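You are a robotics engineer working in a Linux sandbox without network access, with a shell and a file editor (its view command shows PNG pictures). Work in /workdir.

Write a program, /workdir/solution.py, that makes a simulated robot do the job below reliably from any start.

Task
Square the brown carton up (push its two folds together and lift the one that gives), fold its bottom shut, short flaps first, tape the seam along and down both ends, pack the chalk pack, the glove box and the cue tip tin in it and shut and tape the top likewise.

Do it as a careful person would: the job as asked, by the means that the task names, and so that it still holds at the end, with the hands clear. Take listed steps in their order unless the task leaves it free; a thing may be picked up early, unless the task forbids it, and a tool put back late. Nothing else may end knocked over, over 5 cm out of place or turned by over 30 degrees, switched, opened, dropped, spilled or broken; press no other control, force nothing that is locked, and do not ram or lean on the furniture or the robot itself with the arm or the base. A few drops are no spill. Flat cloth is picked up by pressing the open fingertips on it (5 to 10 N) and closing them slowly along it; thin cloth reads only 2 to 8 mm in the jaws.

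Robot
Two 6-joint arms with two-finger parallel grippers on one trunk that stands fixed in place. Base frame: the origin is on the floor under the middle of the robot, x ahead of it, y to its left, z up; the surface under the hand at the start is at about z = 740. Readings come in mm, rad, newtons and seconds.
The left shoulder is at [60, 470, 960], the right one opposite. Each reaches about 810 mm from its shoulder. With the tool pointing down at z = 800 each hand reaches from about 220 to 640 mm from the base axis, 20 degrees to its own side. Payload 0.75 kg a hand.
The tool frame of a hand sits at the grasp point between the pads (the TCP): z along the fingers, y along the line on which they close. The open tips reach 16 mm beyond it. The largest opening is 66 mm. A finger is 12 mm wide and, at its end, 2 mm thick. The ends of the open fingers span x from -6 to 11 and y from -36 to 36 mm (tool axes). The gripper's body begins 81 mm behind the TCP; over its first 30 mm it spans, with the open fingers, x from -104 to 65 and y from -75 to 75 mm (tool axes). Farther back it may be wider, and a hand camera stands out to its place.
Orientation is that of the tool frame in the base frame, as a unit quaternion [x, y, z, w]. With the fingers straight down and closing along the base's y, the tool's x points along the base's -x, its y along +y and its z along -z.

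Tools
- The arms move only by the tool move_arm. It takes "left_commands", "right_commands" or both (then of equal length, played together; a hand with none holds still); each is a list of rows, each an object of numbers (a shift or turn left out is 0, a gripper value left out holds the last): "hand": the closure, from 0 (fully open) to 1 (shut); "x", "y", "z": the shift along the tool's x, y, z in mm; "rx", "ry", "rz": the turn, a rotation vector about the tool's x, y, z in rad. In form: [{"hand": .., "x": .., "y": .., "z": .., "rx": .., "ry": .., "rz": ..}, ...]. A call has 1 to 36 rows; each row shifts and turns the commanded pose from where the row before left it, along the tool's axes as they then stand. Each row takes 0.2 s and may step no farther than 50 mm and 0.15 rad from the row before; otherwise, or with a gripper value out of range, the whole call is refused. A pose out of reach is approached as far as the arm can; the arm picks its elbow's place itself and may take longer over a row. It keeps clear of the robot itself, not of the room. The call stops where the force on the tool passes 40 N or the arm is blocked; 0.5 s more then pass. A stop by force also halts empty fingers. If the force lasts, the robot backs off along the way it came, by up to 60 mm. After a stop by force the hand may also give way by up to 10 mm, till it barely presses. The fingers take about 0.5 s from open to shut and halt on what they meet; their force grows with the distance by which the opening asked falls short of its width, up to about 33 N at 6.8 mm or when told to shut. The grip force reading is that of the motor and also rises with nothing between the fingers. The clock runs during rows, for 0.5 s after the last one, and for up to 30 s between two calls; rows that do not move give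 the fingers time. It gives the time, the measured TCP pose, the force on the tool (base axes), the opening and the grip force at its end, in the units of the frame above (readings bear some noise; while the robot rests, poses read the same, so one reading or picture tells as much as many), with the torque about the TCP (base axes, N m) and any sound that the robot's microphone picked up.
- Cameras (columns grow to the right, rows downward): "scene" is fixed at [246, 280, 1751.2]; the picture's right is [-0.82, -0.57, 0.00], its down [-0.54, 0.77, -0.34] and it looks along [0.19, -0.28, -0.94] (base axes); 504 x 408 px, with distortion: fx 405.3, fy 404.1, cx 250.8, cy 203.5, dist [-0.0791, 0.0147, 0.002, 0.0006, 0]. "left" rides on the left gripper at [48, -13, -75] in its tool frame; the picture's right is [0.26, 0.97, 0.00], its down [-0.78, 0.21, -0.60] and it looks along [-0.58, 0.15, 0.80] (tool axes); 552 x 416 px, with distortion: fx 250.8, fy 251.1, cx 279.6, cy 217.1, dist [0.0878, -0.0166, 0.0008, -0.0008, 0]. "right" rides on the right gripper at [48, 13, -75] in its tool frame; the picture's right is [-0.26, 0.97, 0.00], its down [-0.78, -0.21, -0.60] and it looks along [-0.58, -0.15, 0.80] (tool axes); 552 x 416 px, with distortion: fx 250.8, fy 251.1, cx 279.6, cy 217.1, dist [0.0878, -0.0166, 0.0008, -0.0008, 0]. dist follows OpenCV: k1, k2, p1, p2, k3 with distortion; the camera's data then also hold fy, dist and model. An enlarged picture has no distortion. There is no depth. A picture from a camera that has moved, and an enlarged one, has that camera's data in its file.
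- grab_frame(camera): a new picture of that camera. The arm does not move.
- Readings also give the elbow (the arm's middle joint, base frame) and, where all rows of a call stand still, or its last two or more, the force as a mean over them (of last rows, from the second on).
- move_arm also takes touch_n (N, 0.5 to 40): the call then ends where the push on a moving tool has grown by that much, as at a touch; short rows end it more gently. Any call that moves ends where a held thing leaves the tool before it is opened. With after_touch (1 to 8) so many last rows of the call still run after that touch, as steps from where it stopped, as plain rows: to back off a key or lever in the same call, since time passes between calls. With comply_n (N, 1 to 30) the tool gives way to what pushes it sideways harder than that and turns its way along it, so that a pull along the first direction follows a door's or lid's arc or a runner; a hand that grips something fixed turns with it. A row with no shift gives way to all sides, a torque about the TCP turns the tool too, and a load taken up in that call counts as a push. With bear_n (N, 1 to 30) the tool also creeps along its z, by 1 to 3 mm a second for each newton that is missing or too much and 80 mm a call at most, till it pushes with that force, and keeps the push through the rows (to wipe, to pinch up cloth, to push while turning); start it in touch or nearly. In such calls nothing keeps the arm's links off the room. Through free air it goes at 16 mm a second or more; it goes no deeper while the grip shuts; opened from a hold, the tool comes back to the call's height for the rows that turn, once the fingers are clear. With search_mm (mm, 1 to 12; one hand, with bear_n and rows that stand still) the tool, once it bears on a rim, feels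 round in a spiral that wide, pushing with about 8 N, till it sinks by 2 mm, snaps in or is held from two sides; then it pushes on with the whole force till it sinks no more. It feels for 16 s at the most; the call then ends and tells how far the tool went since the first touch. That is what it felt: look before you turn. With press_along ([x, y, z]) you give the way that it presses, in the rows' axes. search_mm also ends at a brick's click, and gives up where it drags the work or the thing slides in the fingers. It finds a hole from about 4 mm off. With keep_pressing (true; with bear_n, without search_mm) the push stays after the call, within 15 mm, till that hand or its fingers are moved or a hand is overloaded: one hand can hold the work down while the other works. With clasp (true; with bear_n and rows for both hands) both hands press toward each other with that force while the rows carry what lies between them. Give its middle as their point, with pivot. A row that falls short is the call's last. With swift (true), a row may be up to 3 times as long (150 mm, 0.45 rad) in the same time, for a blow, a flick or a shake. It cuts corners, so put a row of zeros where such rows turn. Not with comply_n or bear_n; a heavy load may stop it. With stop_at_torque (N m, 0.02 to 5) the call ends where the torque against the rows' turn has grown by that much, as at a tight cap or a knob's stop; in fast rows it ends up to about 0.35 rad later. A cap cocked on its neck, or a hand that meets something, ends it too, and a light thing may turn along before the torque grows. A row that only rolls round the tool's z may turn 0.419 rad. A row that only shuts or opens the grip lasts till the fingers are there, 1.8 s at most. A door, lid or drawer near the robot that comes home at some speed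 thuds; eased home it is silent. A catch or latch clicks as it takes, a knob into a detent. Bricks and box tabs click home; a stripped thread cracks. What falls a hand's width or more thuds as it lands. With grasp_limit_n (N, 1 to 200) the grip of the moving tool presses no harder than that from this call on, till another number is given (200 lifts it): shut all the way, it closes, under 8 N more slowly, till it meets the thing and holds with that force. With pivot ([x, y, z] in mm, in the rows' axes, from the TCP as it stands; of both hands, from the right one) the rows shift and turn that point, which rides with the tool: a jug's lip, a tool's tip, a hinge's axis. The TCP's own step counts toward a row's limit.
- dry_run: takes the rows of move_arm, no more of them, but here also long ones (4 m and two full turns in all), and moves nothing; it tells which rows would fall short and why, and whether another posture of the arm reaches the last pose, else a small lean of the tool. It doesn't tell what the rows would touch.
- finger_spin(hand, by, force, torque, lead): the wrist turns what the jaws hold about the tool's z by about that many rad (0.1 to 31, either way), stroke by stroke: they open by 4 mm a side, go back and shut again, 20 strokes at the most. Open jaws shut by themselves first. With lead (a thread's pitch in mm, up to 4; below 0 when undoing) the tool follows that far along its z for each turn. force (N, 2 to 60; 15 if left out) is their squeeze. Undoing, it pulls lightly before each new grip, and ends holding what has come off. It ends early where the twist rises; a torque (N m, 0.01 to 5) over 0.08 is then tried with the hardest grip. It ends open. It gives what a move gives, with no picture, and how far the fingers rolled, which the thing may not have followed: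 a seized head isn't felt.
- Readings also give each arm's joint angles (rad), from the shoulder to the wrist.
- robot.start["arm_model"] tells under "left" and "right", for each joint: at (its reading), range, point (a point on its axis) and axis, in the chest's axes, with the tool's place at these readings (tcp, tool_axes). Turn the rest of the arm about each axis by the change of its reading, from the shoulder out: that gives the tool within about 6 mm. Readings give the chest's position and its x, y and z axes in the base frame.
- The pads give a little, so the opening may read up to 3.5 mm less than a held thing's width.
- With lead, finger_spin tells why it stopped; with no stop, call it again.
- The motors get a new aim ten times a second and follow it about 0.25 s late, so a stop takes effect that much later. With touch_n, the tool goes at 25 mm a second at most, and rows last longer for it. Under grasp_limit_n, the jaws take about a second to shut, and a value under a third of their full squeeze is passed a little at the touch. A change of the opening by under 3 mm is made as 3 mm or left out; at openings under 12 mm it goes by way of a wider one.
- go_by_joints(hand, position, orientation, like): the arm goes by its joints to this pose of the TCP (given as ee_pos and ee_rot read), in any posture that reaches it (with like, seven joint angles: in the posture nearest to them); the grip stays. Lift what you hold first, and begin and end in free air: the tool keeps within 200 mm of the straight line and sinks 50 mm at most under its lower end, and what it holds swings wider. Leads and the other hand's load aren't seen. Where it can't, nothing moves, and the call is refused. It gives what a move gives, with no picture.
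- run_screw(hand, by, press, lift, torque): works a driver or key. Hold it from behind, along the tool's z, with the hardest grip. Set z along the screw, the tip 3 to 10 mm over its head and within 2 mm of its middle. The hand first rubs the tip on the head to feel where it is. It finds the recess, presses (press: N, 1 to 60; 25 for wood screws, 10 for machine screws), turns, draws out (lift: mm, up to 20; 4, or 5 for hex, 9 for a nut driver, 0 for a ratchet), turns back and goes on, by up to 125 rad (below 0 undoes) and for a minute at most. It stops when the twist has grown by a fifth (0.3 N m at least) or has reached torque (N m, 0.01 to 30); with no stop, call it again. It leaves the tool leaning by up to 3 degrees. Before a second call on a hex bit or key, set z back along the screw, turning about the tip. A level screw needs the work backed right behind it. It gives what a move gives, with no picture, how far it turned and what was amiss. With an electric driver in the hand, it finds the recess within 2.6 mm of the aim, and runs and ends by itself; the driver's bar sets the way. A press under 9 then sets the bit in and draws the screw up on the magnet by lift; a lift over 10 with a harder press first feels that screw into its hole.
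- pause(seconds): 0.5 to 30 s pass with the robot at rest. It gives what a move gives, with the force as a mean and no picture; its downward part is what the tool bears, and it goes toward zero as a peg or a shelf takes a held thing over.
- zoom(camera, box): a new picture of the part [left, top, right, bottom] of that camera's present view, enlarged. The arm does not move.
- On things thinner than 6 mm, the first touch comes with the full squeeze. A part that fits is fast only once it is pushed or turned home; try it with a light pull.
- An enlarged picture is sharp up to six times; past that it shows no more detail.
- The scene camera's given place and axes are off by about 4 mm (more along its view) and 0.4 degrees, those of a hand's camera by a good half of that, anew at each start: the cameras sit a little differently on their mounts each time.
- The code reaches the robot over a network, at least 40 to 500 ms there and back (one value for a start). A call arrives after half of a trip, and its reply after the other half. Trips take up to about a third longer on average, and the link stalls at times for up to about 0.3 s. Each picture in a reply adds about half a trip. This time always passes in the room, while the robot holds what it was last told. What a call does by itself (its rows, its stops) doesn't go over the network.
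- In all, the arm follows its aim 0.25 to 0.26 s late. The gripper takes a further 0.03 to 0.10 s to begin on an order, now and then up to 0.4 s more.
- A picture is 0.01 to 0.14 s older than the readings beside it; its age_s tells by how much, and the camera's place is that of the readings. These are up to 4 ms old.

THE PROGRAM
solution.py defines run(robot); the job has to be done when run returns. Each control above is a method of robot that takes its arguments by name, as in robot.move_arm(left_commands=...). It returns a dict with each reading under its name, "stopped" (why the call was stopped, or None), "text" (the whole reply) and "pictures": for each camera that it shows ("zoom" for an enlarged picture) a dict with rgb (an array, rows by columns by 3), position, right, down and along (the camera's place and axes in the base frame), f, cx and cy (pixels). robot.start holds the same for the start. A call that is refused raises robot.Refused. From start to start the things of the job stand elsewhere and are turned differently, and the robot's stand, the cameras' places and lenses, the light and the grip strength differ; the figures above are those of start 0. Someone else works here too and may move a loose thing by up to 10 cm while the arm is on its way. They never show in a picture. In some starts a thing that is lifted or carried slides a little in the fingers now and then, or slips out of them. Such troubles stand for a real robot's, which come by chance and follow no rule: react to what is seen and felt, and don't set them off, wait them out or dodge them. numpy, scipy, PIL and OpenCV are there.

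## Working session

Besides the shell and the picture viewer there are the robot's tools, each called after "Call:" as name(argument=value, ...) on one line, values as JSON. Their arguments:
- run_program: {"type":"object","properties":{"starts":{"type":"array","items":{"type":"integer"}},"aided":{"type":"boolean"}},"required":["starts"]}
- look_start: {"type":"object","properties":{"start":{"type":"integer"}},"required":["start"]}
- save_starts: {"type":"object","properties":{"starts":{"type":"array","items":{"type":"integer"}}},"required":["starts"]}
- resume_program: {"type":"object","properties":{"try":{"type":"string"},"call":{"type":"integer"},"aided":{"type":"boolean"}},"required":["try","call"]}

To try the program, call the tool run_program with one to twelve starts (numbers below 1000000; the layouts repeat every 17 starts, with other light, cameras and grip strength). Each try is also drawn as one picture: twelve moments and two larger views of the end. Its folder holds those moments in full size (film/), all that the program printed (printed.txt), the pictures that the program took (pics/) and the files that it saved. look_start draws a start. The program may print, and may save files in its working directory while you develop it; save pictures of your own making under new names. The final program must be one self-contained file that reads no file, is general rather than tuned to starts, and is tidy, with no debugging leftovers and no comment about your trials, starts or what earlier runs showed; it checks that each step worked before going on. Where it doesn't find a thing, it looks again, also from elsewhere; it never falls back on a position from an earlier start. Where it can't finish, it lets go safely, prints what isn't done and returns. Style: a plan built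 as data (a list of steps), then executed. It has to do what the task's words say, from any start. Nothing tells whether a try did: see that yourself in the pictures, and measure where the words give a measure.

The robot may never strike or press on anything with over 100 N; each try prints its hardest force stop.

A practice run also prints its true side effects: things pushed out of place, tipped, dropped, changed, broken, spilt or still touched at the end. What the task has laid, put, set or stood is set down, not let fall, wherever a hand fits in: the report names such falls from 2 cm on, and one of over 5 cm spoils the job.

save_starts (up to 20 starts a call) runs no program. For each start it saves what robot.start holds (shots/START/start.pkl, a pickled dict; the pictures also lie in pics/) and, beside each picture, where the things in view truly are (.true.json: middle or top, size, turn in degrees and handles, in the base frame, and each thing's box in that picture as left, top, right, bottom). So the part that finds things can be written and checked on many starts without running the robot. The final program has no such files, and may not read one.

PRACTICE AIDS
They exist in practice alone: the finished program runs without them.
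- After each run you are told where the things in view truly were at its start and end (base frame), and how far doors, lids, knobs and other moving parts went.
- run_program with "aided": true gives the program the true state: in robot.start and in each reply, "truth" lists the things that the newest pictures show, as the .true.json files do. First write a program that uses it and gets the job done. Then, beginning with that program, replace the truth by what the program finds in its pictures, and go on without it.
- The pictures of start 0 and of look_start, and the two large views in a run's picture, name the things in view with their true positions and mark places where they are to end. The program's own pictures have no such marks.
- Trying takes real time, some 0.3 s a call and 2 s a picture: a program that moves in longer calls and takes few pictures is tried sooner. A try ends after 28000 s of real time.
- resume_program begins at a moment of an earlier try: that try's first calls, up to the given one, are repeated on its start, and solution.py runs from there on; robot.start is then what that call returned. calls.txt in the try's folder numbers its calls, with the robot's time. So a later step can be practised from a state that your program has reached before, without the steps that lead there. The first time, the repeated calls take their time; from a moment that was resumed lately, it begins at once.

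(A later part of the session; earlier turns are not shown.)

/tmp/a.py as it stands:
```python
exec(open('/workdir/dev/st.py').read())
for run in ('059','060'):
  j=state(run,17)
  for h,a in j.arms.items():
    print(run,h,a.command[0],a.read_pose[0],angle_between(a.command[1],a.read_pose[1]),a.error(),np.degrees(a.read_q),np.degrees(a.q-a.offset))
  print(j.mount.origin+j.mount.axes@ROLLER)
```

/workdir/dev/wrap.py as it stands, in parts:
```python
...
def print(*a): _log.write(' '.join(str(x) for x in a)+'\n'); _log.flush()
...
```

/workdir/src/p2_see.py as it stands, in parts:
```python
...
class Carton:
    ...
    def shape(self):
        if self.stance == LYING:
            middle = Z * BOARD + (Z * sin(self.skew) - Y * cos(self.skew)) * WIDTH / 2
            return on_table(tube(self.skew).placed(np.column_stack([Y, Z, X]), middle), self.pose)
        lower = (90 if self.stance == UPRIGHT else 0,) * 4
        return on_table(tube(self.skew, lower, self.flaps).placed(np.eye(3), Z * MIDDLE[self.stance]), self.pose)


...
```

```bash
cd /workdir && ls runs/120_start153/pics/*.png | xargs -n1 basename | sort -n | awk 'NR>215 && NR<300' | tr '\n' ' '; echo; sed -n 484,560p runs/120_start153/calls.txt | tr '\n' ';'; cat tools/mos.py; cat tools/res.py; cat tools/mk.sh; cat dev/fresh.py; cat dev/a.py | head -80
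```

```text
485_right.png 486_zoom.png 487_left.png 489_right.png 491_zoom.png 492_left.png 493_right.png 500_zoom.png 501_left.png 502_right.png 504_zoom.png 505_left.png 506_right.png 512_zoom.png 513_left.png 514_right.png 515_zoom.png 516_left.png 517_right.png 519_zoom.png 520_right.png 522_zoom.png 523_right.png 525_zoom.png 526_right.png 536_right.png 538_zoom.png 539_left.png 552_zoom.png 553_right.png 555_zoom.png 556_right.png 558_zoom.png 559_right.png 561_zoom.png 562_right.png 565_zoom.png 566_right.png 568_zoom.png 569_right.png 571_zoom.png 572_right.png 574_zoom.png 575_right.png 577_zoom.png 578_right.png 580_zoom.png 581_right.png 583_zoom.png 584_right.png 586_zoom.png 587_right.png 589_zoom.png 590_right.png 592_zoom.png 593_right.png 595_zoom.png 596_right.png 598_zoom.png 599_right.png 601_zoom.png 602_right.png 604_zoom.png 605_right.png 608_zoom.png 609_left.png 610_right.png 612_zoom.png 613_left.png 614_right.png 616_zoom.png 617_left.png 618_right.png 625_zoom.png 626_right.png 628_zoom.png 629_right.png 631_zoom.png 632_right.png 634_zoom.png 635_right.png 637_zoom.png 638_right.png 640_zoom.png 
484 846.8 s move_arm;485 847.2 s grab_frame;486 852.4 s move_arm;487 852.5 s zoom;488 852.7 s grab_frame;489 855.9 s move_arm;490 857.5 s move_arm;491 860.8 s move_arm;492 868.7 s move_arm;493 869.7 s move_arm;494 874.2 s move_arm;495 875.1 s go_by_joints;496 878.1 s move_arm;497 879.8 s move_arm;498 880.6 s go_by_joints;499 883.9 s move_arm;500 884.0 s zoom;501 884.3 s grab_frame;502 886.0 s move_arm;503 886.2 s zoom;504 886.4 s grab_frame;505 888.7 s move_arm;506 888.9 s zoom;507 889.1 s grab_frame;508 891.2 s move_arm;509 891.4 s zoom;510 891.6 s grab_frame;511 894.6 s move_arm;512 894.7 s zoom;513 894.9 s grab_frame;514 897.1 s move_arm;515 897.2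 s zoom;516 897.4 s grab_frame;517 900.2 s move_arm;518 900.3 s zoom;519 900.5 s grab_frame;520 903.1 s move_arm;521 903.3 s zoom;522 903.5 s grab_frame;523 907.5 s move_arm;524 907.6 s zoom;525 907.8 s grab_frame;526 910.5 s move_arm;527 910.7 s zoom;528 910.9 s grab_frame;529 912.8 s move_arm;530 912.9 s zoom;531 913.1 s grab_frame;532 915.5 s move_arm;533 915.6 s zoom;534 915.8 s grab_frame;535 917.8 s move_arm;536 917.9 s zoom;537 918.1 s grab_frame;538 921.1 s move_arm;539 921.2 s zoom;540 921.4 s grab_frame;541 923.6 s move_arm;542 923.8 s zoom;543 924.0 s grab_frame;544 926.8 s move_arm;545 926.9 s zoom;546 927.1 s grab_frame;547 929.8 s move_arm;548 929.9 s zoom;549 930.1 s grab_frame;550 934.1 s move_arm;551 934.3 s zoom;552 934.5 s grab_frame;553 939.2 s move_arm;554 939.4 s zoom;555 939.6 s grab_frame;556 939.8 s grab_frame;557 945.2 s move_arm;558 945.4 s zoom;559 945.8 s grab_frame;560 946.0 s grab_frame;import sys,cv2,numpy as np
out=sys.argv[1]; n=int(sys.argv[2]); fs=sys.argv[3:]
ims=[cv2.imread(f) for f in fs]
h=max(i.shape[0] for i in ims); w=max(i.shape[1] for i in ims)
pad=[]
for f,i in zip(fs,ims):
    c=np.zeros((h,w,3),np.uint8); c[:i.shape[0],:i.shape[1]]=i
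    cv2.putText(c,f.split('/')[-1][:-4],(3,14),0,0.5,(0,255,255),1); pad.append(c)
while len(pad)%n: pad.append(np.zeros((h,w,3),np.uint8))
cv2.imwrite(out,np.vstack([np.hstack(pad[i:i+n]) for i in range(0,len(pad),n)]))
import sys,glob
a=sys.argv[1]; d=glob.glob('/workdir/runs/'+(a.replace('/','_start') if '/' in a else a+'*'))[0]; n=int(sys.argv[2]); m=int(sys.argv[3]) if len(sys.argv)>3 else n
L=[l.split() for l in open(d+'/states.txt') if int(l.split()[0])==n][-1]
open('/workdir/dev/resume.py','w').write(f'RESUME=({m},{L[1]},{L[2]},{L[3]!r})\n')
print(d,'call',L[1],'t',L[2],[l.strip()[:60] for l in open(d+'/calls.txt') if l.split()[0]==L[1]])
#!/bin/bash
# mk.sh [python lines appended]
cd /workdir; cat src/p*.py dev/wrap.py dev/resume.py > solution.py; for l in "$@"; do if [ -f "$l" ]; then cat "$l"; else echo "$l"; fi >> solution.py; done; python3 -c "import ast;ast.parse(open('solution.py').read())"
_co=carry_out; FRESH=[1]
def carry_out(job,step):
    if FRESH and job.robot.start.get('clock',0)>0:
        FRESH.pop(); job.take(job.robot.start); [a.restart() for a in job.arms.values()]; job.arms['right'].weight=0.; job.arms['right'].carried=np.zeros((0,3)); job.held={}
    return _co(job,step)
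_travel=Job.travel
def travel(s,**g):
    _travel(s,**g)
    for h in g:
        a=s.arms[h]; e=norm(a.error()); r=angle_between(a.pose()[1],a.aim.R)
        if e>13 or r>2.5: print(f'  ASTRAY {h} #{NC[0]} {a.error()} {r:.1f}',np.degrees(a.read_q).round())
Job.travel=travel
_mg=measure_gun; FITS=[]
_rf2=refine
def refine(*a,**k): FITS.append(_rf2(*a,**k)); del FITS[:-7]; return FITS[-1]
def measure_gun(job):
    try: _mg(job)
    finally: f=max(FITS,key=lambda f:f.edges); print(f'  mount droop {job.mount.droop:.0f} @{NC[0]} n{f.edges} s{f.share:.2f} x{f.x[2]:.0f}')
_roll=roll
def roll(job,c,way,holder=None,step=6):
    _roll(job,c,way,holder,step); print('  roll',way[-1][:3],job.arms['right'].error(),job.arms['left'].error(),job.arms['right'].opening)
RETRY=True; ATTEMPTS=2
```

```bash
cd /workdir && cat src/p9_plan.py; cat src/p4_steps.py | head -150
```

```text
# ---------------------------------------------------------------- the plan

Step = namedtuple("Step", "title action arguments")


def steps(*lines):
    return [Step(title, action, arguments) for title, action, *arguments in lines]


PLAN = steps(
    ("learn how the arms and cameras are misread", calibrate),
    ("clear the work area", clear_work_area),
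    ("square the carton up", square),
    ("stand it bottom up", tumble, onto_its_top, Carton(INVERTED, FOLDING_POSE)),
    ("fold the bottom's short flaps", fold_short_flaps, 155),
    ("fold the bottom's long flaps", fold_long_flaps),
    ("tape the bottom", tape_seam),
    ("lay the tape gun down", put_gun, gun_aside),
    ("check the bottom's tape", inspect_tape),
    ("stand it on its bottom", tumble, onto_its_bottom, Carton(UPRIGHT, PACKING_POSE)),
    ("spread the top's long flaps", spread_long_flaps),
    ("pack the chalk pack", pack, CHALK, -30, -30, 0),
    ("pack the glove box", pack, GLOVE, 30, -29, 0),
    ("pack the cue tip tin", pack, TIN, 42, 42, 11),
    ("fold the top's short flaps", fold_short_flaps, 148),
    ("fold the top's long flaps", fold_long_flaps),
    ("tape the top", tape_seam),
    ("lay the tape gun down", put_gun, gun_aside),
    ("check the top's tape", inspect_tape),
)
CLOSING = steps(
    ("have the tape gun back in its place", put_gun, gun_home),
    ("take the hands clear", Job.look_out),
)
ATTEMPTS = 4


def succeeds(job, title, action, *arguments):
    try:
        action(job, *arguments)
        return True
    except (Setback, job.robot.Refused, ValueError) as trouble:
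        print(f"Setback while trying to {title}: {trouble}")
        return False


def let_go(job):
    """Backs the hands out and lays down whatever they still hold."""
    for title, action in (("back out", Job.withdraw), ("set a thing down", set_down), ("lay the tape gun down", recover_gun)):
        any(succeeds(job, title, action) for _ in range(2))


def carry_out(job, step):
    for _ in range(ATTEMPTS):
        if succeeds(job, step.title, step.action, *step.arguments):
            return True
        let_go(job)
    return False


def run(robot):
    job = Job(robot)
    undone = list(dropwhile(lambda step: carry_out(job, step), PLAN))
    undone += [step for step in CLOSING if not carry_out(job, step)]
    print("Not done: " + "; ".join(step.title for step in undone) if undone else "The carton is packed and taped.")


# ---------------------------------------------------------------- calibration

def survey_postures(job, hand, count, random):
    """Varied, safe postures from which a hand's camera sees the flat carton, in a short order."""
    arm, target, found = job.arms[hand], job.carton_middle(), []
    for _ in range(20000):
        rise = random.uniform(38, 90)
        line = heading(random.uniform(0, 360)) * cos(rise) + Z * sin(rise)
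        aim = camera_aim(hand, target + line * random.uniform(260, 400), target, random.uniform(0, 360))
        q = arm.joints_for(aim)
        points = job.hand_points(hand, q)
        if arm.margin(q) > 9 and q[2] < 2.7 and abs(q[3]) < 2.3 and (points[:, 1] * SIDE[hand]).min() > -160 \
                and min(*rooms_left(points, TABLE + 60), elbow_room(hand, q)) > 30:
            found.append((q, aim))
            if len(found) == count:
                break
    q = arm.q
    while found:
        found.sort(key=lambda option: np.abs((option[0] - q) * [2, 2, 2, 1, 1, 0.6]).max())
        q, aim = found.pop(0)
        yield aim


def calibrate(job):
    """Looks at the flat carton from many sides to learn how far joints and cameras are misread."""
    random = np.random.default_rng(len(job.greys["left"]))
    aside = {hand: gaze(hand, np.array([260.0, 520 * s, 1120]), np.array([400, 380 * s, TABLE])) for hand, s in SIDE.items()}
    job.travel(**aside)
    job.view("scene")

    def overview():
        views = [job.view("scene")] + job.views(job.carton_middle(), 300, ())
        found = find_carton(views, job.carton)
        if not found:
            job.look_out()
            found = job.glance_at_carton()
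            job.travel(**aside)
        if not found:
            raise Setback("the flat carton is not to be seen")
        return views[-1], found

    scene, job.carton = overview()
    shape = job.carton.shape()
    seen = [(scene, refine([scene], lambda x: job.carton.given(x).shape(), CARD, job.carton.numbers(),
                           (10, 10, 5) + (0.01,) * 5).matches[0])]
    for hand in SIDE:
        own = []
        for aim in survey_postures(job, hand, 18, random):
            with suppress(Setback):
                job.travel(**{hand: aim})
                view = job.view(hand)
                match = edges_of(view, shape)
                own += [(view, match)] if match else []
        job.travel(**{hand: aside[hand]})
        if len(own) < 9:
            raise Setback(f"the {hand} camera saw too little of the carton")
        seen += own
    if norm(overview()[1].pose - job.carton.pose) > 3:
        raise Setback("the carton was moved during the survey")
    pose, trims, residual = fit_trims(*zip(*seen), job.carton)
    if residual > 0.7:
        raise Setback("the views of the carton disagree")
    job.carton.pose, job.trims = pose, trims
    for hand, arm in job.arms.items():
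        arm.trim(np.radians(trims[hand][6:]))
```

```bash
cd /workdir/runs/120_start153/pics && ls *.png | sort -n | awk 'NR>215 && NR<262' >/dev/null; python3 /workdir/tools/mos.py /tmp/m.png 4 536_right.png 538_zoom.png 539_left.png 552_zoom.png 553_right.png 556_right.png 559_right.png 562_right.png 566_right.png 569_right.png 572_right.png 575_right.png; python3 - <<'E'
import cv2
im=cv2.imread('/tmp/m.png'); print(im.shape); cv2.imwrite('/tmp/m.png',cv2.resize(im,None,fx=1900/im.shape[1],fy=1900/im.shape[1],interpolation=cv2.INTER_AREA))
E
```

```text
(1248, 2208, 3)
```

View /tmp/m.png

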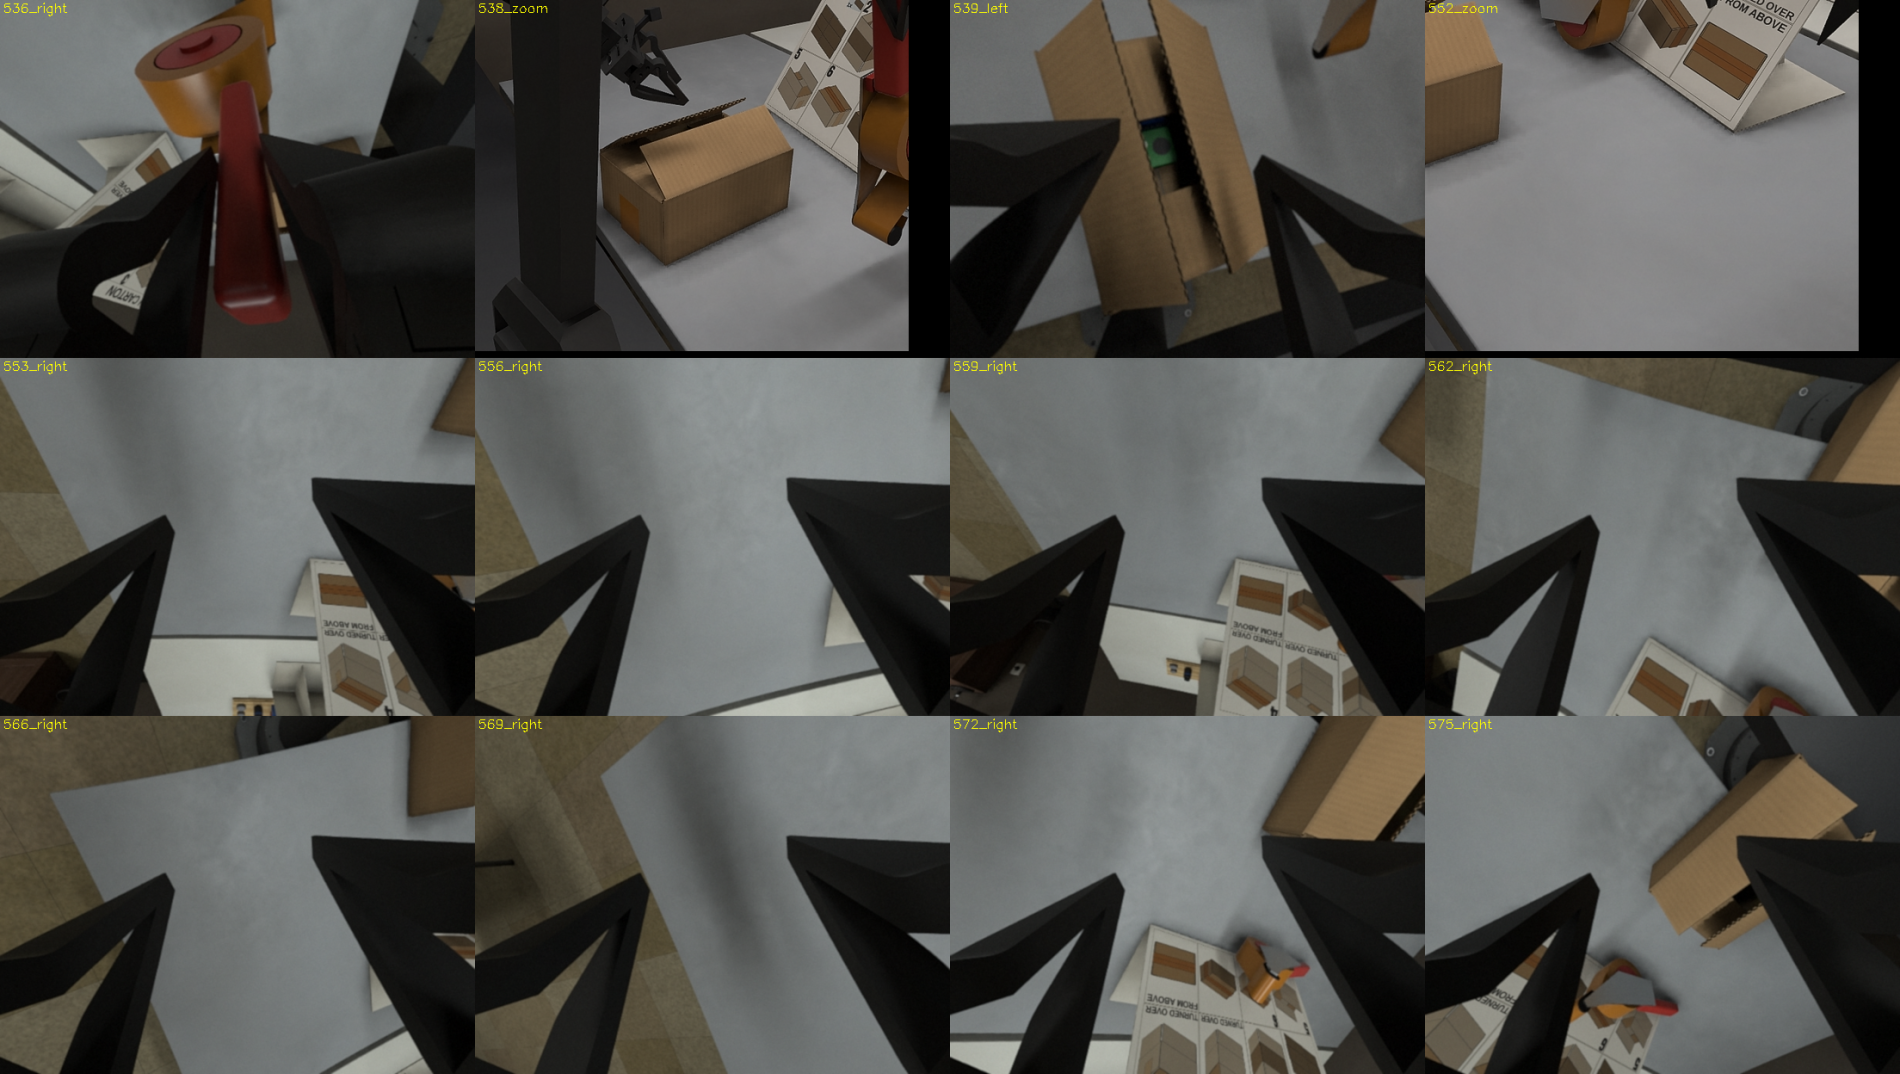

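```bash
cd /workdir && cat src/p3_job.py
```

```text
# ---------------------------------------------------------------- moving and looking

def mirrored(*points):
    return [(x, s * y, z) for x, y, z in points for s in (1, -1)]


HAND_POINTS = np.array(mirrored((-6, 35, 16), (11, 35, 16), (0, 41, -3), (0, 49, -25), (0, 62, -65), (22, 75, -85),
                                (-22, 75, -85), (-60, 30, -85), (-104, 30, -85), (-104, 30, -130), (65, 30, -72),
                                (0, 35, -200)), float)
LOOKOUTS = {"left": ((265, 235), (345, 300), (225, 170)), "right": ((265, -325), (345, -380), (225, -235))}
# A camera's place, its height over the table and the spot that it looks at; together they cover the hand's side of the table.
SURVEYS = {
    "left": ((350, 200, 380, 470, 200), (450, 310, 330, 470, 255), (280, 260, 380, 280, 260), (400, 340, 380, 400, 460),
             (310, 350, 300, 470, 275), (460, 260, 380, 400, 320), (400, 420, 380, 340, 480), (460, 100, 380, 460, 100),
             (300, 110, 330, 470, 155)),
    "right": ((350, -460, 380, 470, -460), (450, -570, 330, 470, -515), (300, -370, 330, 470, -415), (340, -260, 380, 340, -380),
              (340, -660, 380, 340, -540), (460, -500, 330, 400, -620), (460, -420, 380, 460, -300), (280, -260, 380, 340, -200),
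              (450, -130, 380, 470, -295)),
}
WORK_SPOT = np.array([410.0, -50, 820])


def camera_mount(hand):
    """The place and the axes (right, down, along) of a hand's camera in its tool frame."""
    s = SIDE[hand]
    return np.array([48.0, -13 * s, -75]), frame([-0.577, 0.153 * s, 0.802], [0.256 * s, 0.967, 0])


def camera_aim(hand, eye, target, roll):
    """The aim that puts a hand's camera at `eye` with the target in the part of the picture clear of the fingers."""
    place, axes = camera_mount(hand)
    R = frame(target - eye, cross(Z, target - shoulder(hand))) @ turn(Z * roll) @ turn(-X * 17) @ axes.T
    return Aim(eye - R @ place, R, grip=0)


def gaze(hand, eye, target):
    """An aim within reach that looks at the target from about `eye`."""
    homewards = unit((shoulder(hand) - eye) * [1, 1, 0])
    aims = [camera_aim(hand, eye + homewards * back, target, roll)
            for back in (0, 25, 50, 80, 115, 150) for roll in (0, 25, -25, 50, -50, 75, -75)]
    return max(aims, key=lambda aim: min(joint_margin(inverse(hand, aim.p, aim.R)), 6))


def rooms_left(points, floor, back=630):
    """How far points keep from the floor height, the leaflet at the back, the wall on the left and the robot's platform."""
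    x, y, z = points.T
    return [room.min() for room in (z - floor, back + 0.3 * (z - TABLE) - x, 610 - y, np.maximum(x - 200, z - 835))]


def elbow_room(hand, q):
    return 590 - chain(hand, q)[2][2][1]


class Job:
    """The robot, its arms and what is known of the things on the table."""

    def __init__(self, robot):
        self.robot = robot
        self.arms = {hand: Arm(hand, robot.start) for hand in SIDE}
        self.trims = {"scene": np.zeros(6), "left": np.zeros(12), "right": np.zeros(12)}
        self.greys = {camera: [] for camera in self.trims}
        self.scene = None
        self.carton = Carton(LYING, np.array([400.0, -60, 0]), 2.0)
        self.things = {}
        self.packed, self.offered = [], set()
        self.grasp = self.mount = self.gun_home = self.gun_rest = None
        self.held = {}
        self.cant, self.strips = 0.0, []
        self.sounds = ""

    def take(self, reply):
        if "left_ee_pos" in reply:
            for arm in self.arms.values():
                arm.read(reply)
        self.sounds += f" {reply.get('heard') or ''}"
        return reply

    def wait(self, seconds):
        self.take(self.robot.pause(seconds=seconds))

    def anchor(self, arm):
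        """Gives an arm its commanded pose outright, since rows only change it."""
        p, R = arm.command
        with suppress(self.robot.Refused):
            reply = self.robot.go_by_joints(hand=arm.hand, position=p.tolist(), like=arm.angles,
                                            orientation=Rotation.from_matrix(R).as_quat().tolist())
            arm.anchored = not self.take(reply)["stopped"]

    def play(self, paths, **options):
        """Runs one aim a row for each hand given; a stop on the way or a row that falls short is a setback."""
        for hand in paths:
            if not self.arms[hand].anchored:
                self.anchor(self.arms[hand])
        n = max(map(len, paths.values()))
        for first in range(0, n, 36):
            try:
                rows = {hand + "_commands": [self.arms[hand].row(path[min(i, len(path) - 1)])
                                             for i in range(first, min(n, first + 36))] for hand, path in paths.items()}
                reply = self.take(self.robot.move_arm(**rows, **options))
                stopped = reply["stopped"] or next((line for line in reply["text"].splitlines() if "out of reach" in line), None)
            except (Setback, self.robot.Refused) as trouble:
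                stopped = str(trouble)
            if stopped:
                for arm in self.arms.values():
                    arm.restart()
                raise Setback(f"a move was stopped: {stopped}")

    def move(self, step=35, hold=0, **aims):
        """Straight moves through the aims of one hand or of both in step; `step` is in mm a row, per leg."""
        aims = {hand: v if isinstance(v, list) else [v] for hand, v in aims.items()}
        steps = step if isinstance(step, tuple) else (step,)
        paths, here = {hand: [] for hand in aims}, {hand: self.arms[hand].aim for hand in aims}
        for leg in range(max(map(len, aims.values()))):
            there = {hand: v[min(leg, len(v) - 1)] for hand, v in aims.items()}
            n = max(here[hand].rows_to(there[hand], steps[min(leg, len(steps) - 1)]) for hand in aims)
            for hand in aims:
                paths[hand] += [here[hand].towards(there[hand], k / n) for k in range(1, n + 1)]
            here = there
        self.play({hand: path + path[-1:] * hold for hand, path in paths.items()})

    def grip(self, hand, closure, rows=4, **options):
        self.play({hand: [self.arms[hand].aim.but(grip=closure)] * rows}, **options)

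    def hand_points(self, hand, q):
        p, R = forward(hand, q)
        return p + np.vstack([HAND_POINTS, self.arms[hand].carried]) @ R.T

    def route(self, hand, goal, others):
        """A path by the joints to the goal, raised as far as it takes to keep clear of everything."""
        arm, carton = self.arms[hand], self.carton.shape()
        start, end = arm.q, arm.joints_for(goal)
        if arm.margin(end) < -3:
            raise Setback(f"the {hand} arm cannot reach {np.round(goal.tcp)}")

        def clearances(q):
            points = self.hand_points(hand, q)
            apart = np.linalg.norm(points[:, None] - others, axis=2).min(initial=999) - 60
            return np.array([*rooms_left(points, TABLE + 50), elbow_room(hand, q), carton.distance(points) - 10, apart])

        def raised(q, lift):
            return q + [0, -lift, np.clip(np.radians(160) - q[2], 0, 0.4 * lift), 0, 0, 0]

        def fill(stops):
            path = []
            for a, b in zip(stops, stops[1:]):
                poses = [Aim(*forward(hand, a + (b - a) * t)) for t in np.linspace(0, 1, 9)]
                span = max(max(norm(v.p - u.p) / 36, angle_between(u.R, v.R) / 7) for u, v in zip(poses, poses[1:]))
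                n = int(np.ceil(max(8 * span, np.abs(b - a).max() / 0.2, 1)))
                path += [a + (b - a) * k / n for k in range(1, n + 1)]
            return path

        enough, best = np.minimum(np.minimum(clearances(start), clearances(end)) - 2, 20), (-np.inf, [])
        for up, over in ((0, 0), (0, 0.2), (0.2, 0), (0.2, 0.2), (0, 0.45), (0.45, 0), (0.45, 0.45), (0.75, 0.75)):
            path = fill([start] + [raised(start, up)] * bool(up) + [raised(end, over)] * bool(over) + [end])
            best = max(best, (min((clearances(q) - enough).min() for q in path), path), key=lambda option: option[0])
            if best[0] >= 0:
                break
        return [Aim(*forward(hand, q), grip=goal.grip) for q in best[1][:-1]] + [goal]

    def travel(self, **goals):
        """Free moves of one hand or both to their goals."""
        still = [self.hand_points(hand, arm.q) for hand, arm in self.arms.items() if hand not in goals]
        others = np.vstack(still + [np.zeros((0, 3))])
        self.play({hand: self.route(hand, goal, others) for hand, goal in goals.items()})
        for hand in goals:
            if norm(self.arms[hand].error()) > 20:
                self.anchor(self.arms[hand])

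    def free_hands(self):
        return [hand for hand in SIDE if hand not in self.held]

    def look_out(self, target=WORK_SPOT, choice=0):
        height = min(target[2] + 390, 1240)
        goals = {hand: gaze(hand, np.array([*LOOKOUTS[hand][choice], height]), target) for hand in self.free_hands()}
        goals = {hand: goal for hand, goal in goals.items()
                 if np.abs(self.arms[hand].joints_for(goal) - self.arms[hand].q).max() > 0.05}
        if goals:
            self.travel(**goals)

    def view(self, camera, box=None):
        """A new view from a camera, whole or enlarged."""
        if box is None:
            picture = self.take(self.robot.grab_frame(camera=camera))["pictures"][camera]
            grey = table_grey(picture)
            self.greys[camera] += [] if grey is None else [grey]
        else:
            picture = self.take(self.robot.zoom(camera=camera, box=box))["pictures"]["zoom"]
        white = np.median(self.greys[camera] or [np.full(3, 135.0)], 0)
        view = View(camera, picture, white, self.arms[camera].read_q if camera in SIDE else None)
        view.C, view.R = view.corrected(self.trims[camera])
        if camera == "scene" and box is None:
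            self.scene = view
        return view

    def views(self, target, radius, hands):
        """Views from the hands as they stand, and from the scene camera enlarged round the target."""
        middle = self.scene.project(target)
        half = radius * self.scene.f / norm(target - self.scene.C) * self.scene.size / self.scene.size[1]
        low, high = np.maximum(middle - half, 0), np.minimum(middle + half, self.scene.size)
        scene = [self.view("scene", [int(v) for v in (*low, *high)])] if (high - low > 20).all() else []
        return scene + [self.view(hand) for hand in hands]

    def views_past_carton(self, target, radius, hand):
        """Views of a loose thing, which the carton may hide in part from the scene camera."""
        views = self.views(target, radius, [hand])
        for view in views[:-1]:
            view.blank(self.carton.shape())
        return views

    def carton_middle(self):
        c = self.carton
        if c.stance == LYING:
            return c.point(0, -75 * cos(c.skew), TABLE + 75 * sin(c.skew))
        return c.point(0, 0, c.crease - 40)

    def glance_at_carton(self):
        """The carton as it shows from where the hands are, or None."""
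        return find_carton(self.views(self.carton_middle(), 250, self.free_hands()), self.carton)

    def locate_carton(self):
        for choice in range(3):
            self.look_out(self.carton_middle(), choice)
            found = self.glance_at_carton()
            if found:
                self.carton = found
                return found
        raise Setback("the carton is not to be seen as it should be")

    def approach_carton(self, hovers):
        """Brings the hands to their hovers by the carton and makes sure that it is still there."""
        before = self.carton
        self.travel(**hovers(before))
        found = self.glance_at_carton()
        if found is None or norm(found.pose - before.pose) > 4:
            if norm(self.locate_carton().pose - before.pose) > 8:
                raise Setback("the carton has been moved")
            self.travel(**hovers(self.carton))
        return self.carton

    def surveys(self, hand):
        """Views of one hand's side of the table, from place after place."""
        for x, y, height, *spot in SURVEYS[hand]:
            target = np.array([*spot, TABLE])
            self.travel(**{hand: gaze(hand, np.array([x, y, TABLE + height]), target)})
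            yield self.views_past_carton(target, 270, hand)

    def locate(self, names):
        """Finds things that are to be packed, looking until all are seen."""
        missing = list(names)
        for views in self.surveys("left"):
            for name in list(missing):
                found = find_thing(views, [name], self.things)
                if found:
                    self.things[name] = found.pose
                    missing.remove(name)
            if not missing:
                return
        raise Setback("not to be seen: " + ", ".join(missing))

    def withdraw(self):
        """Takes all pushes off and backs the hands out along their fingers and upwards."""
        for hand, arm in self.arms.items():
            aim = Aim(*arm.pose())
            if aim.p[2] > TABLE + 300:
                continue
            for back, up in ((50, 70), (0, 90), (80, 20), (30, 20)):
                path = [aim, aim.but(Z * up / 4 - aim.R[:, 2] * back / 2), aim.but(Z * up - aim.R[:, 2] * back)]
                if arm.ease(path) > 0:
                    self.move(12, **{hand: path})
                    break
```

```bash
cd /workdir && cat > solution.py <<'E'
def run(robot):
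    s=robot.start
    print({k:s[k] for k in s if k.startswith(('left_ee_pos','right_ee_pos','clock','stopped','right_opening'))}, s.get('text','')[:300])
    r=robot.grab_frame(camera='scene')
    for t in r.get('truth',[]): print(t)
    r=robot.pause(seconds=2)
    r=robot.grab_frame(camera='scene'); r=robot.grab_frame(camera='left'); r=robot.grab_frame(camera='right')
E
```

```text
(no output)
```

Call:
resume_program(try="120_start153", call=492)

```text
start 153: the program ran to its end; ended at 872 s after 5 calls; force stops 0; side effects: carton back top is still touched; carton front top is still touched; tape gun is still touched; picture: runs/121_start153/film.png
truly, at the start (base frame, mm): brown carton middle [453.0, -30.0, 742.0], turned -91.0 degrees; chalk pack middle [568.0, 331.0, 753.0], turned 122.0 degrees; brown carton inside top [408.0, -29.0, 818.0], turned -91.0 degrees; glove box middle [475.0, 191.0, 756.0], turned 31.0 degrees; cue tip tin middle [331.0, 147.0, 752.0], turned -173.0 degrees; brown carton back bottom flap middle [361.0, -178.0, 751.0], turned to 0.0 degrees (shut 90.0, open 0.0); brown carton front bottom flap middle [364.0, -28.0, 742.0], turned to 0.0 degrees (shut 90.0, open 0.0); brown carton right bottom flap middle [364.0, -213.0, 744.0], turned to -0.0 degrees (shut 90.0, open 0.0); brown carton left bottom flap middle [369.0, 7.0, 748.0], turned to 0.0 degrees (shut 90.0, open 0.0); brown carton back wall middle [450.0, -180.0, 751.0], turned to 178.0 degrees (shut 90.0, open 0.0); brown carton right wall middle [449.0, -215.0, 744.0], turned to 2.0 degrees (shut 90.0, open 0.0); brown carton left wall middle [454.0, 5.0, 748.0], turned to 2.0 degrees (shut 90.0, open 0.0); brown carton back top flap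 middle [539.0, -182.0, 751.0], turned to 0.0 degrees (shut 90.0, open 0.0); brown carton right top flap middle [534.0, -217.0, 744.0], turned to -0.0 degrees (shut 90.0, open 0.0); brown carton front top flap middle [542.0, -32.0, 742.0], turned to 0.0 degrees (shut 90.0, open 0.0); brown carton left top flap middle [539.0, 3.0, 748.0], turned to 0.0 degrees (shut 90.0, open 0.0)
truly, at the end (base frame, mm): brown carton middle [363.0, -41.0, 792.0], turned 5.0 degrees; chalk pack middle [455.0, -94.0, 760.0], turned -84.0 degrees; glove box middle [400.0, -100.0, 762.0], turned 96.0 degrees; brown carton left top flap middle [300.0, -123.0, 839.0], turned to 90.0 degrees (shut 90.0, open 0.0); brown carton front top flap middle [367.0, -80.0, 843.0], turned to 90.3 degrees (shut 90.0, open 0.0); brown carton back top flap middle [380.0, -156.0, 843.0], turned to 90.3 degrees (shut 90.0, open 0.0); brown carton left wall middle [262.0, -127.0, 792.0], turned to 87.4 degrees (shut 90.0, open 0.0); brown carton back wall middle [383.0, -194.0, 792.0], turned to 92.6 degrees (shut 90.0, open 0.0); brown carton right top flap middle [447.0, -113.0, 839.0], turned to 90.0 degrees (shut 90.0, open 0.0); brown carton front bottom flap middle [367.0, -80.0, 742.0], turned to 90.0 degrees (shut 90.0, open 0.0); brown carton back bottom flap middle [380.0, -156.0, 742.0], turned to 90.0 degrees (shut 90.0, open 0.0); red tape gun middle [431.0, -96.0, 985.0], turned 3.0 degrees; leaflet middle [754.0, -110.0, 873.0], turned -95.0 degrees
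truly, parts that move: brown carton back bottom flap turns from 90 (shut) to 0 (open) degrees: 0 at the start, 0 to 90.3 on the way, 90 at the end; brown carton front bottom flap turns from 90 (shut) to 0 (open) degrees: 0 at the start, -1.7 to 90.3 on the way, 90 at the end; brown carton right bottom flap turns from 90 (shut) to 0 (open) degrees: -0 at the start, -0 to 150.1 on the way, 89.7 at the end; brown carton left bottom flap turns from 90 (shut) to 0 (open) degrees: 0 at the start, 0 to 149.7 on the way, 89.7 at the end; brown carton back wall turns from 90 (shut) to 0 (open) degrees: 178 at the start, 45 to 178 on the way, 92.6 at the end; brown carton right wall turns from 90 (shut) to 0 (open) degrees: 2 at the start, 2 to 135 on the way, 87.4 at the end; brown carton left wall turns from 90 (shut) to 0 (open) degrees: 2 at the start, 2 to 135 on the way, 87.4 at the end; brown carton back top flap turns from 90 (shut) to 0 (open) degrees: 0 at the start, -48 to 90.3 on the way, 90.3 at the end
{'stopped': None, 'clock': 868.7, 'left_ee_pos': [319.4, -127.6, 860.1], 'right_ee_pos': [339.9, -120.6, 1058.0], 'right_opening': 25.6} clock: 868.7
left_ee_pos: [319.4, -127.6, 860.1]
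left_ee_rot: [0.903, -0.166, 0.385, 0.097]
left_ft_force: [-0.8, 0.1, 13.2]
left_ft_torque: [0.02, -0.16, -0.03]
left_opening: 65.6
left_grasp_force: 0.1
left_joint angles: [1.339, 0.892, 0.0, 1.037, -0.873, 0.85, -1.689]
left_elbow: [122.1, 206.3, 11
```

Call:
resume_program(try="120_start153", call=494)

```text
start 153: the program ran to its end; ended at 878 s after 5 calls; force stops 0; side effects: carton left is still touched; picture: runs/122_start153/film.png
truly, at the start (base frame, mm): brown carton middle [453.0, -30.0, 742.0], turned -91.0 degrees; chalk pack middle [568.0, 331.0, 753.0], turned 122.0 degrees; brown carton inside top [408.0, -29.0, 818.0], turned -91.0 degrees; glove box middle [475.0, 191.0, 756.0], turned 31.0 degrees; cue tip tin middle [331.0, 147.0, 752.0], turned -173.0 degrees; brown carton back bottom flap middle [361.0, -178.0, 751.0], turned to 0.0 degrees (shut 90.0, open 0.0); brown carton front bottom flap middle [364.0, -28.0, 742.0], turned to 0.0 degrees (shut 90.0, open 0.0); brown carton right bottom flap middle [364.0, -213.0, 744.0], turned to -0.0 degrees (shut 90.0, open 0.0); brown carton left bottom flap middle [369.0, 7.0, 748.0], turned to 0.0 degrees (shut 90.0, open 0.0); brown carton back wall middle [450.0, -180.0, 751.0], turned to 178.0 degrees (shut 90.0, open 0.0); brown carton right wall middle [449.0, -215.0, 744.0], turned to 2.0 degrees (shut 90.0, open 0.0); brown carton left wall middle [454.0, 5.0, 748.0], turned to 2.0 degrees (shut 90.0, open 0.0); brown carton back top flap middle [539.0, -182.0, 751.0], turned to 0.0 degrees (shut 90.0, open 0.0); brown carton right top flap middle [534.0, -217.0, 744.0], turned to -0.0 degrees (shut 90.0, open 0.0); brown carton front top flap middle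 [542.0, -32.0, 742.0], turned to 0.0 degrees (shut 90.0, open 0.0); brown carton left top flap middle [539.0, 3.0, 748.0], turned to 0.0 degrees (shut 90.0, open 0.0)
truly, at the end (base frame, mm): brown carton middle [288.0, -25.0, 792.0], turned -3.0 degrees; chalk pack middle [339.0, -83.0, 760.0], turned -89.0 degrees; glove box middle [292.0, -85.0, 759.0], turned 91.0 degrees; cue tip tin middle [235.0, -63.0, 759.0], turned -12.0 degrees; brown carton front top flap middle [286.0, -55.0, 866.0], turned to 53.3 degrees (shut 90.0, open 0.0); brown carton right top flap middle [361.0, -106.0, 840.0], turned to 88.7 degrees (shut 90.0, open 0.0); brown carton back top flap middle [289.0, -150.0, 869.0], turned to 46.9 degrees (shut 90.0, open 0.0); brown carton left top flap middle [214.0, -97.0, 840.0], turned to 89.4 degrees (shut 90.0, open 0.0); brown carton right wall middle [399.0, -106.0, 792.0], turned to 87.4 degrees (shut 90.0, open 0.0); brown carton front bottom flap middle [286.0, -63.0, 742.0], turned to 90.0 degrees (shut 90.0, open 0.0); brown carton back wall middle [287.0, -178.0, 792.0], turned to 92.6 degrees (shut 90.0, open 0.0); brown carton left bottom flap middle [214.0, -97.0, 745.0], turned to 89.7 degrees (shut 90.0, open 0.0); red tape gun middle [638.0, -23.0, 789.0], turned -96.0 degrees; leaflet middle [755.0, -110.0, 873.0], turned -95.0 degrees
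truly, parts that move: brown carton back bottom flap turns from 90 (shut) to 0 (open) degrees: 0 at the start, 0 to 90 on the way, 90 at the end; brown carton front bottom flap turns from 90 (shut) to 0 (open) degrees: 0 at the start, 0 to 90 on the way, 90 at the end; brown carton right bottom flap turns from 90 (shut) to 0 (open) degrees: -0 at the start, -0 to -0 on the way, -0 at the end; brown carton left bottom flap turns from 90 (shut) to 0 (open) degrees: 0 at the start, 0 to 89.7 on the way, 89.7 at the end; brown carton back wall turns from 90 (shut) to 0 (open) degrees: 178 at the start, 92.6 to 178 on the way, 92.6 at the end; brown carton right wall turns from 90 (shut) to 0 (open) degrees: 2 at the start, 2 to 87.4 on the way, 87.4 at the end; brown carton left wall turns from 90 (shut) to 0 (open) degrees: 2 at the start, 2 to 87.4 on the way, 87.4 at the end; brown carton back top flap turns from 90 (shut) to 0 (open) degrees: 0 at the start, 0 to 90.3 on the way, 46.9 at the end
{'stopped': 'stopped in row 16 (right hand): the held thing left the tool; the commanded pose is now the measured one', 'clock': 874.2, 'left_ee_pos': [319.6, -37.1, 915.5], 'right_ee_pos': [316.8, -116.5, 1055.8], 'right_opening': 0.0, 'stopped in row 16 (right hand)': 'the held thing left the tool; the commanded pose is now the measured one'} clock: 874.2
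left_ee_pos: [319.6, -37.1, 915.5]
left_ee_rot: [0.929, -0.077, 0.34, 0.125]
left_ft_force: [0.0, 0.8, -0.1]
left_ft_torque: [-0.03, -0.02, -0.02]
left_opening: 0.0
left_grasp_force: 17.6
left_joint angles: [1.274, 0.517, 0.0, 1.497, -0.817, 0.763, -1.529]
left_elbow: [118.1, 279.3, 119
```

```bash
cd /workdir && ls runs/121_start153/pics runs/122_start153/pics runs/122_start153/film; python3 tools/mos.py /tmp/m.png 3 $(ls runs/121_start153/pics/*.png | tail -3) $(ls runs/122_start153/pics/*.png | tail -3)
```

```text
runs/121_start153/pics:
545_scene.json
545_scene.png
547_scene.json
547_scene.png
548_left.json
548_left.png
549_right.json
549_right.png

runs/122_start153/film:
00_861s.png
01_861s.png
02_874s.png
03_874s.png
04_874s.png
05_874s.png
06_877s.png
07_877s.png
08_877s.png
09_877s.png
10_878s.png
11_878s.png

runs/122_start153/pics:
548_scene.json
548_scene.png
550_scene.json
550_scene.png
551_left.json
551_left.png
552_right.json
552_right.png
```

View /tmp/m.png

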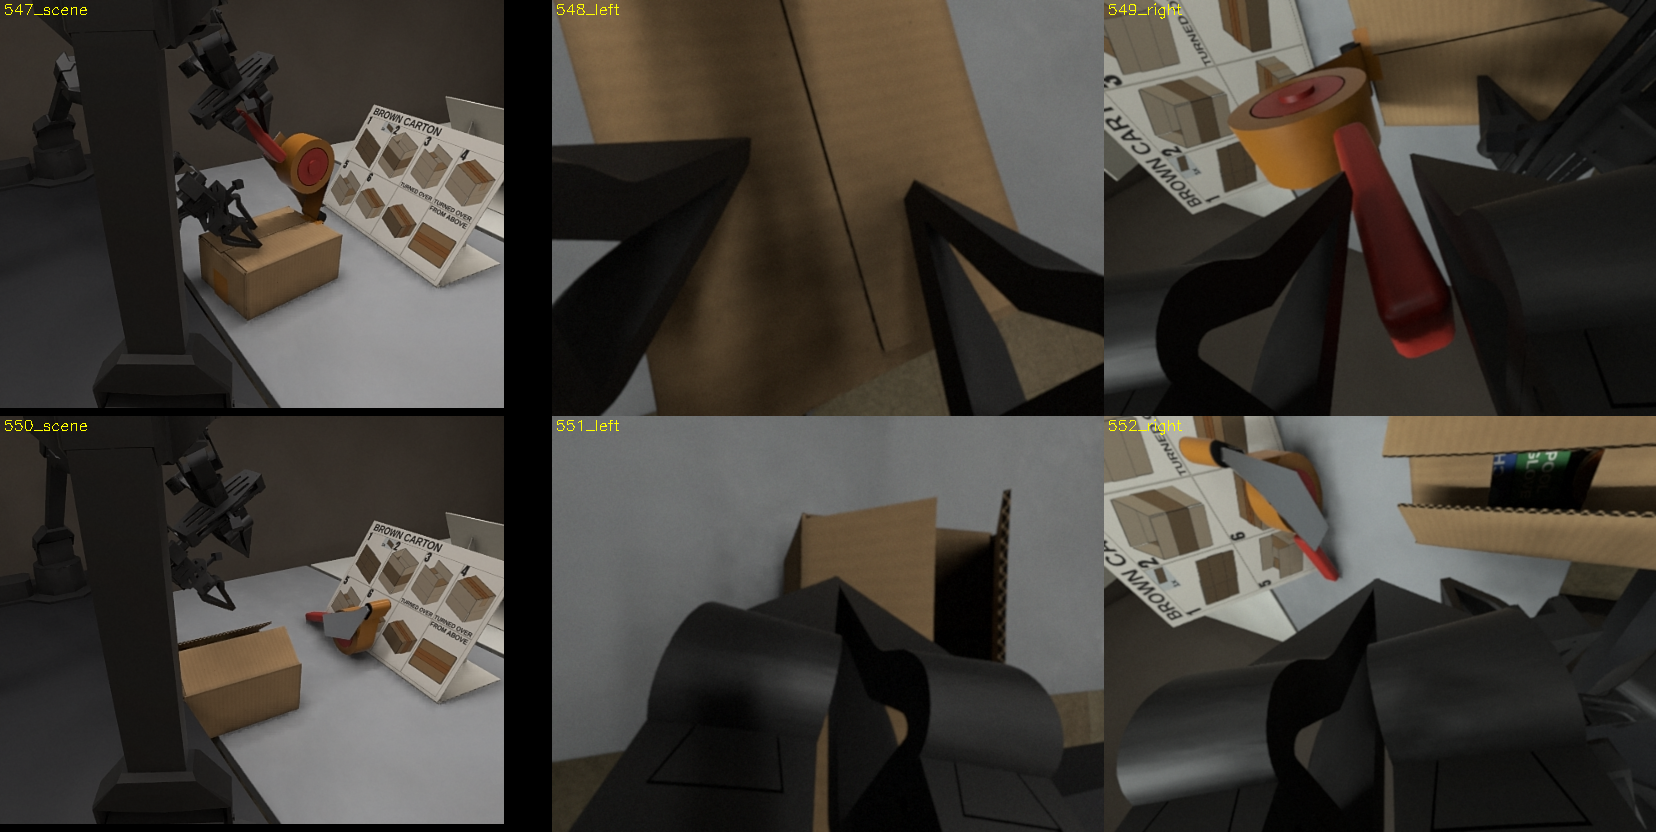

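```bash
cd /workdir && cat > solution.py <<'E'
import numpy as np
from scipy.spatial.transform import Rotation
def run(robot):
    def show(tag,r):
        g=robot.grab_frame(camera='right'); s=robot.grab_frame(camera='scene')
        T={t['name']:t for t in g.get('truth',[])+s.get('truth',[])}
        print(tag,r['clock'],r['right_opening'],r['right_grasp_force'],r['right_ee_pos'],r['right_ft_force'],'L',r['left_ee_pos'],r['stopped'],[(k[-8:],T[k].get('middle')) for k in ('red tape gun','brown carton') if k in T])
    r=robot.start; show('s',r)
    for i in range(3):
        r=robot.pause(seconds=2); show('p',r)
    for i in range(6):
        R=Rotation.from_quat(r['left_ee_rot']).as_matrix(); d=R.T@np.array([0,0,5.])
        r=robot.move_arm(left_commands=[dict(x=d[0],y=d[1],z=d[2])]*2); show('m',r)
    for i in range(2):
        r=robot.pause(seconds=2); show('p',r)
E
```

```text
(no output)
```

Call:
resume_program(try="120_start153", call=493, aided=true)

```text
start 153: the program ran to its end; ended at 895 s after 35 calls; force stops 0; side effects: carton back top is still touched; tape gun is still touched; picture: runs/123_start153/film.png
truly, at the start (base frame, mm): brown carton middle [453.0, -30.0, 742.0], turned -91.0 degrees; chalk pack middle [568.0, 331.0, 753.0], turned 122.0 degrees; brown carton inside top [408.0, -29.0, 818.0], turned -91.0 degrees; glove box middle [475.0, 191.0, 756.0], turned 31.0 degrees; cue tip tin middle [331.0, 147.0, 752.0], turned -173.0 degrees; brown carton back bottom flap middle [361.0, -178.0, 751.0], turned to 0.0 degrees (shut 90.0, open 0.0); brown carton front bottom flap middle [364.0, -28.0, 742.0], turned to 0.0 degrees (shut 90.0, open 0.0); brown carton right bottom flap middle [364.0,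 -213.0, 744.0], turned to -0.0 degrees (shut 90.0, open 0.0); brown carton left bottom flap middle [369.0, 7.0, 748.0], turned to 0.0 degrees (shut 90.0, open 0.0); brown carton back wall middle [450.0, -180.0, 751.0], turned to 178.0 degrees (shut 90.0, open 0.0); brown carton right wall middle [449.0, -215.0, 744.0], turned to 2.0 degrees (shut 90.0, open 0.0); brown carton left wall middle [454.0, 5.0, 748.0], turned to 2.0 degrees (shut 90.0, open 0.0); brown carton back top flap middle [539.0, -182.0, 751.0], turned to 0.0 degrees (shut 90.0, open 0.0); brown carton right top flap middle [534.0, -217.0, 744.0], turned to -0.0 degrees (shut 90.0, open 0.0); brown carton front top flap middle [542.0, -32.0, 742.0], turned to 0.0 degrees (shut 90.0, open 0.0); brown carton left top flap middle [539.0, 3.0, 748.0], turned to 0.0 degrees (shut 90.0, open 0.0)
truly, at the end (base frame, mm): brown carton middle [362.0, -40.0, 792.0], turned 4.0 degrees; chalk pack middle [453.0, -93.0, 760.0], turned -84.0 degrees; glove box middle [398.0, -99.0, 762.0], turned 96.0 degrees; brown carton left top flap middle [297.0, -120.0, 839.0], turned to 90.0 degrees (shut 90.0, open 0.0); brown carton front top flap middle [364.0, -78.0, 843.0], turned to 90.3 degrees (shut 90.0, open 0.0); brown carton back top flap middle [377.0, -156.0, 852.0], turned to 75.7 degrees (shut 90.0, open 0.0); brown carton left wall middle [259.0, -125.0, 792.0], turned to 87.4 degrees (shut 90.0, open 0.0); brown carton right top flap middle [444.0, -112.0, 839.0], turned to 90.1 degrees (shut 90.0, open 0.0); brown carton back wall middle [379.0, -193.0, 792.0], turned to 92.6 degrees (shut 90.0, open 0.0); red tape gun middle [417.0, -92.0, 989.0], turned 5.0 degrees; brown carton back bottom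 flap middle [377.0, -155.0, 742.0], turned to 90.0 degrees (shut 90.0, open 0.0); leaflet middle [754.0, -110.0, 873.0], turned -95.0 degrees
truly, parts that move: brown carton back bottom flap turns from 90 (shut) to 0 (open) degrees: 0 at the start, 0 to 90 on the way, 90 at the end; brown carton front bottom flap turns from 90 (shut) to 0 (open) degrees: 0 at the start, 0 to 90 on the way, 90 at the end; brown carton right bottom flap turns from 90 (shut) to 0 (open) degrees: -0 at the start, -0 to -0 on the way, -0 at the end; brown carton left bottom flap turns from 90 (shut) to 0 (open) degrees: 0 at the start, 0 to 0 on the way, 0 at the end; brown carton back wall turns from 90 (shut) to 0 (open) degrees: 178 at the start, 92.6 to 178 on the way, 92.6 at the end; brown carton right wall turns from 90 (shut) to 0 (open) degrees: 2 at the start, 2 to 87.4 on the way, 87.4 at the end; brown carton left wall turns from 90 (shut) to 0 (open) degrees: 2 at the start, 2 to 87.4 on the way, 87.4 at the end; brown carton back top flap turns from 90 (shut) to 0 (open) degrees: 0 at the start, 0 to 90.3 on the way, 75.7 at the end
s 869.7 26.6 21.8 [328.1, -120.3, 1059.4] [6.9, 5.3, 1.0] L [319.4, -127.6, 860.1] None [('tape gun', None), ('n carton', None)]
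p 873.0 26.1 22.1 [325.6, -119.3, 1060.0] [7.7, 5.4, 1.8] L [319.4, -127.6, 860.1] None [('tape gun', None), ('n carton', None)]
p 876.0 26.2 21.7 [325.5, -119.6, 1059.9] [5.6, 4.8, 0.3] L [319.4, -127.6, 860.1] None [('tape gun', None), ('n carton', None)]
p 879.0 26.2 22.0 [325.4, -119.8, 1059.9] [6.9, 5.2, 0.5] L [319.3, -127.6, 860.1] None [('tape gun', None), ('n carton', None)]
m 880.5 26.2 21.6 [325.4, -119.9, 1059.9] [6.2, 3.6, 0.9] L [319.1, -126.8, 860.4] None [('tape gun', None), ('n carton', None)]
m 882.0 26.2 21.9 [324.9, -119.8, 1059.9] [5.5, 4.0, 1.3] L [317.9, -124.6, 861.0] None [('tape gun', None), ('n carton', None)]
m 883.5 26.2 21.7 [324.6, -119.7, 1059.8] [4.9, 3.5, 1.2] L [317.3, -121.8, 861.4] None [('tape gun', None), ('n carton', None)]
m 884.9 26.2 22.0 [324.5, -119.7, 1059.9] [5.0, 3.1, 0.3] L [316.5, -118.5, 862.5] None [('tape gun', None), ('n carton', None)]
m 886.5 26.2 22.0 [324.3, -119.7, 1059.9] [5.7, 2.3, 0.2] L [315.9, -116.4, 866.5] None [('tape gun', None), ('n carton', None)]
m 888.0 26.2 21.3 [324.2, -119.7, 1059.9] [5.2, 2.2, 0.8] L [316.0, -115.3, 875.4] None [('tape gun', None), ('n carton', None)]
p 891.1 26.2 22.6 [324.0, -119.6, 1059.9] [5.5, 3.3, -0.1] L [316.2, -115.8, 876.9] None [('tape gun', None), ('n carton', None)]
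p 894.1 26.2 22.0 [323.8, -119.6, 1060.0] [5.0, 2.8, 0.1] L [316.5, -116.2, 877.8] None [('tape gun', None), ('n carton', None)]
```

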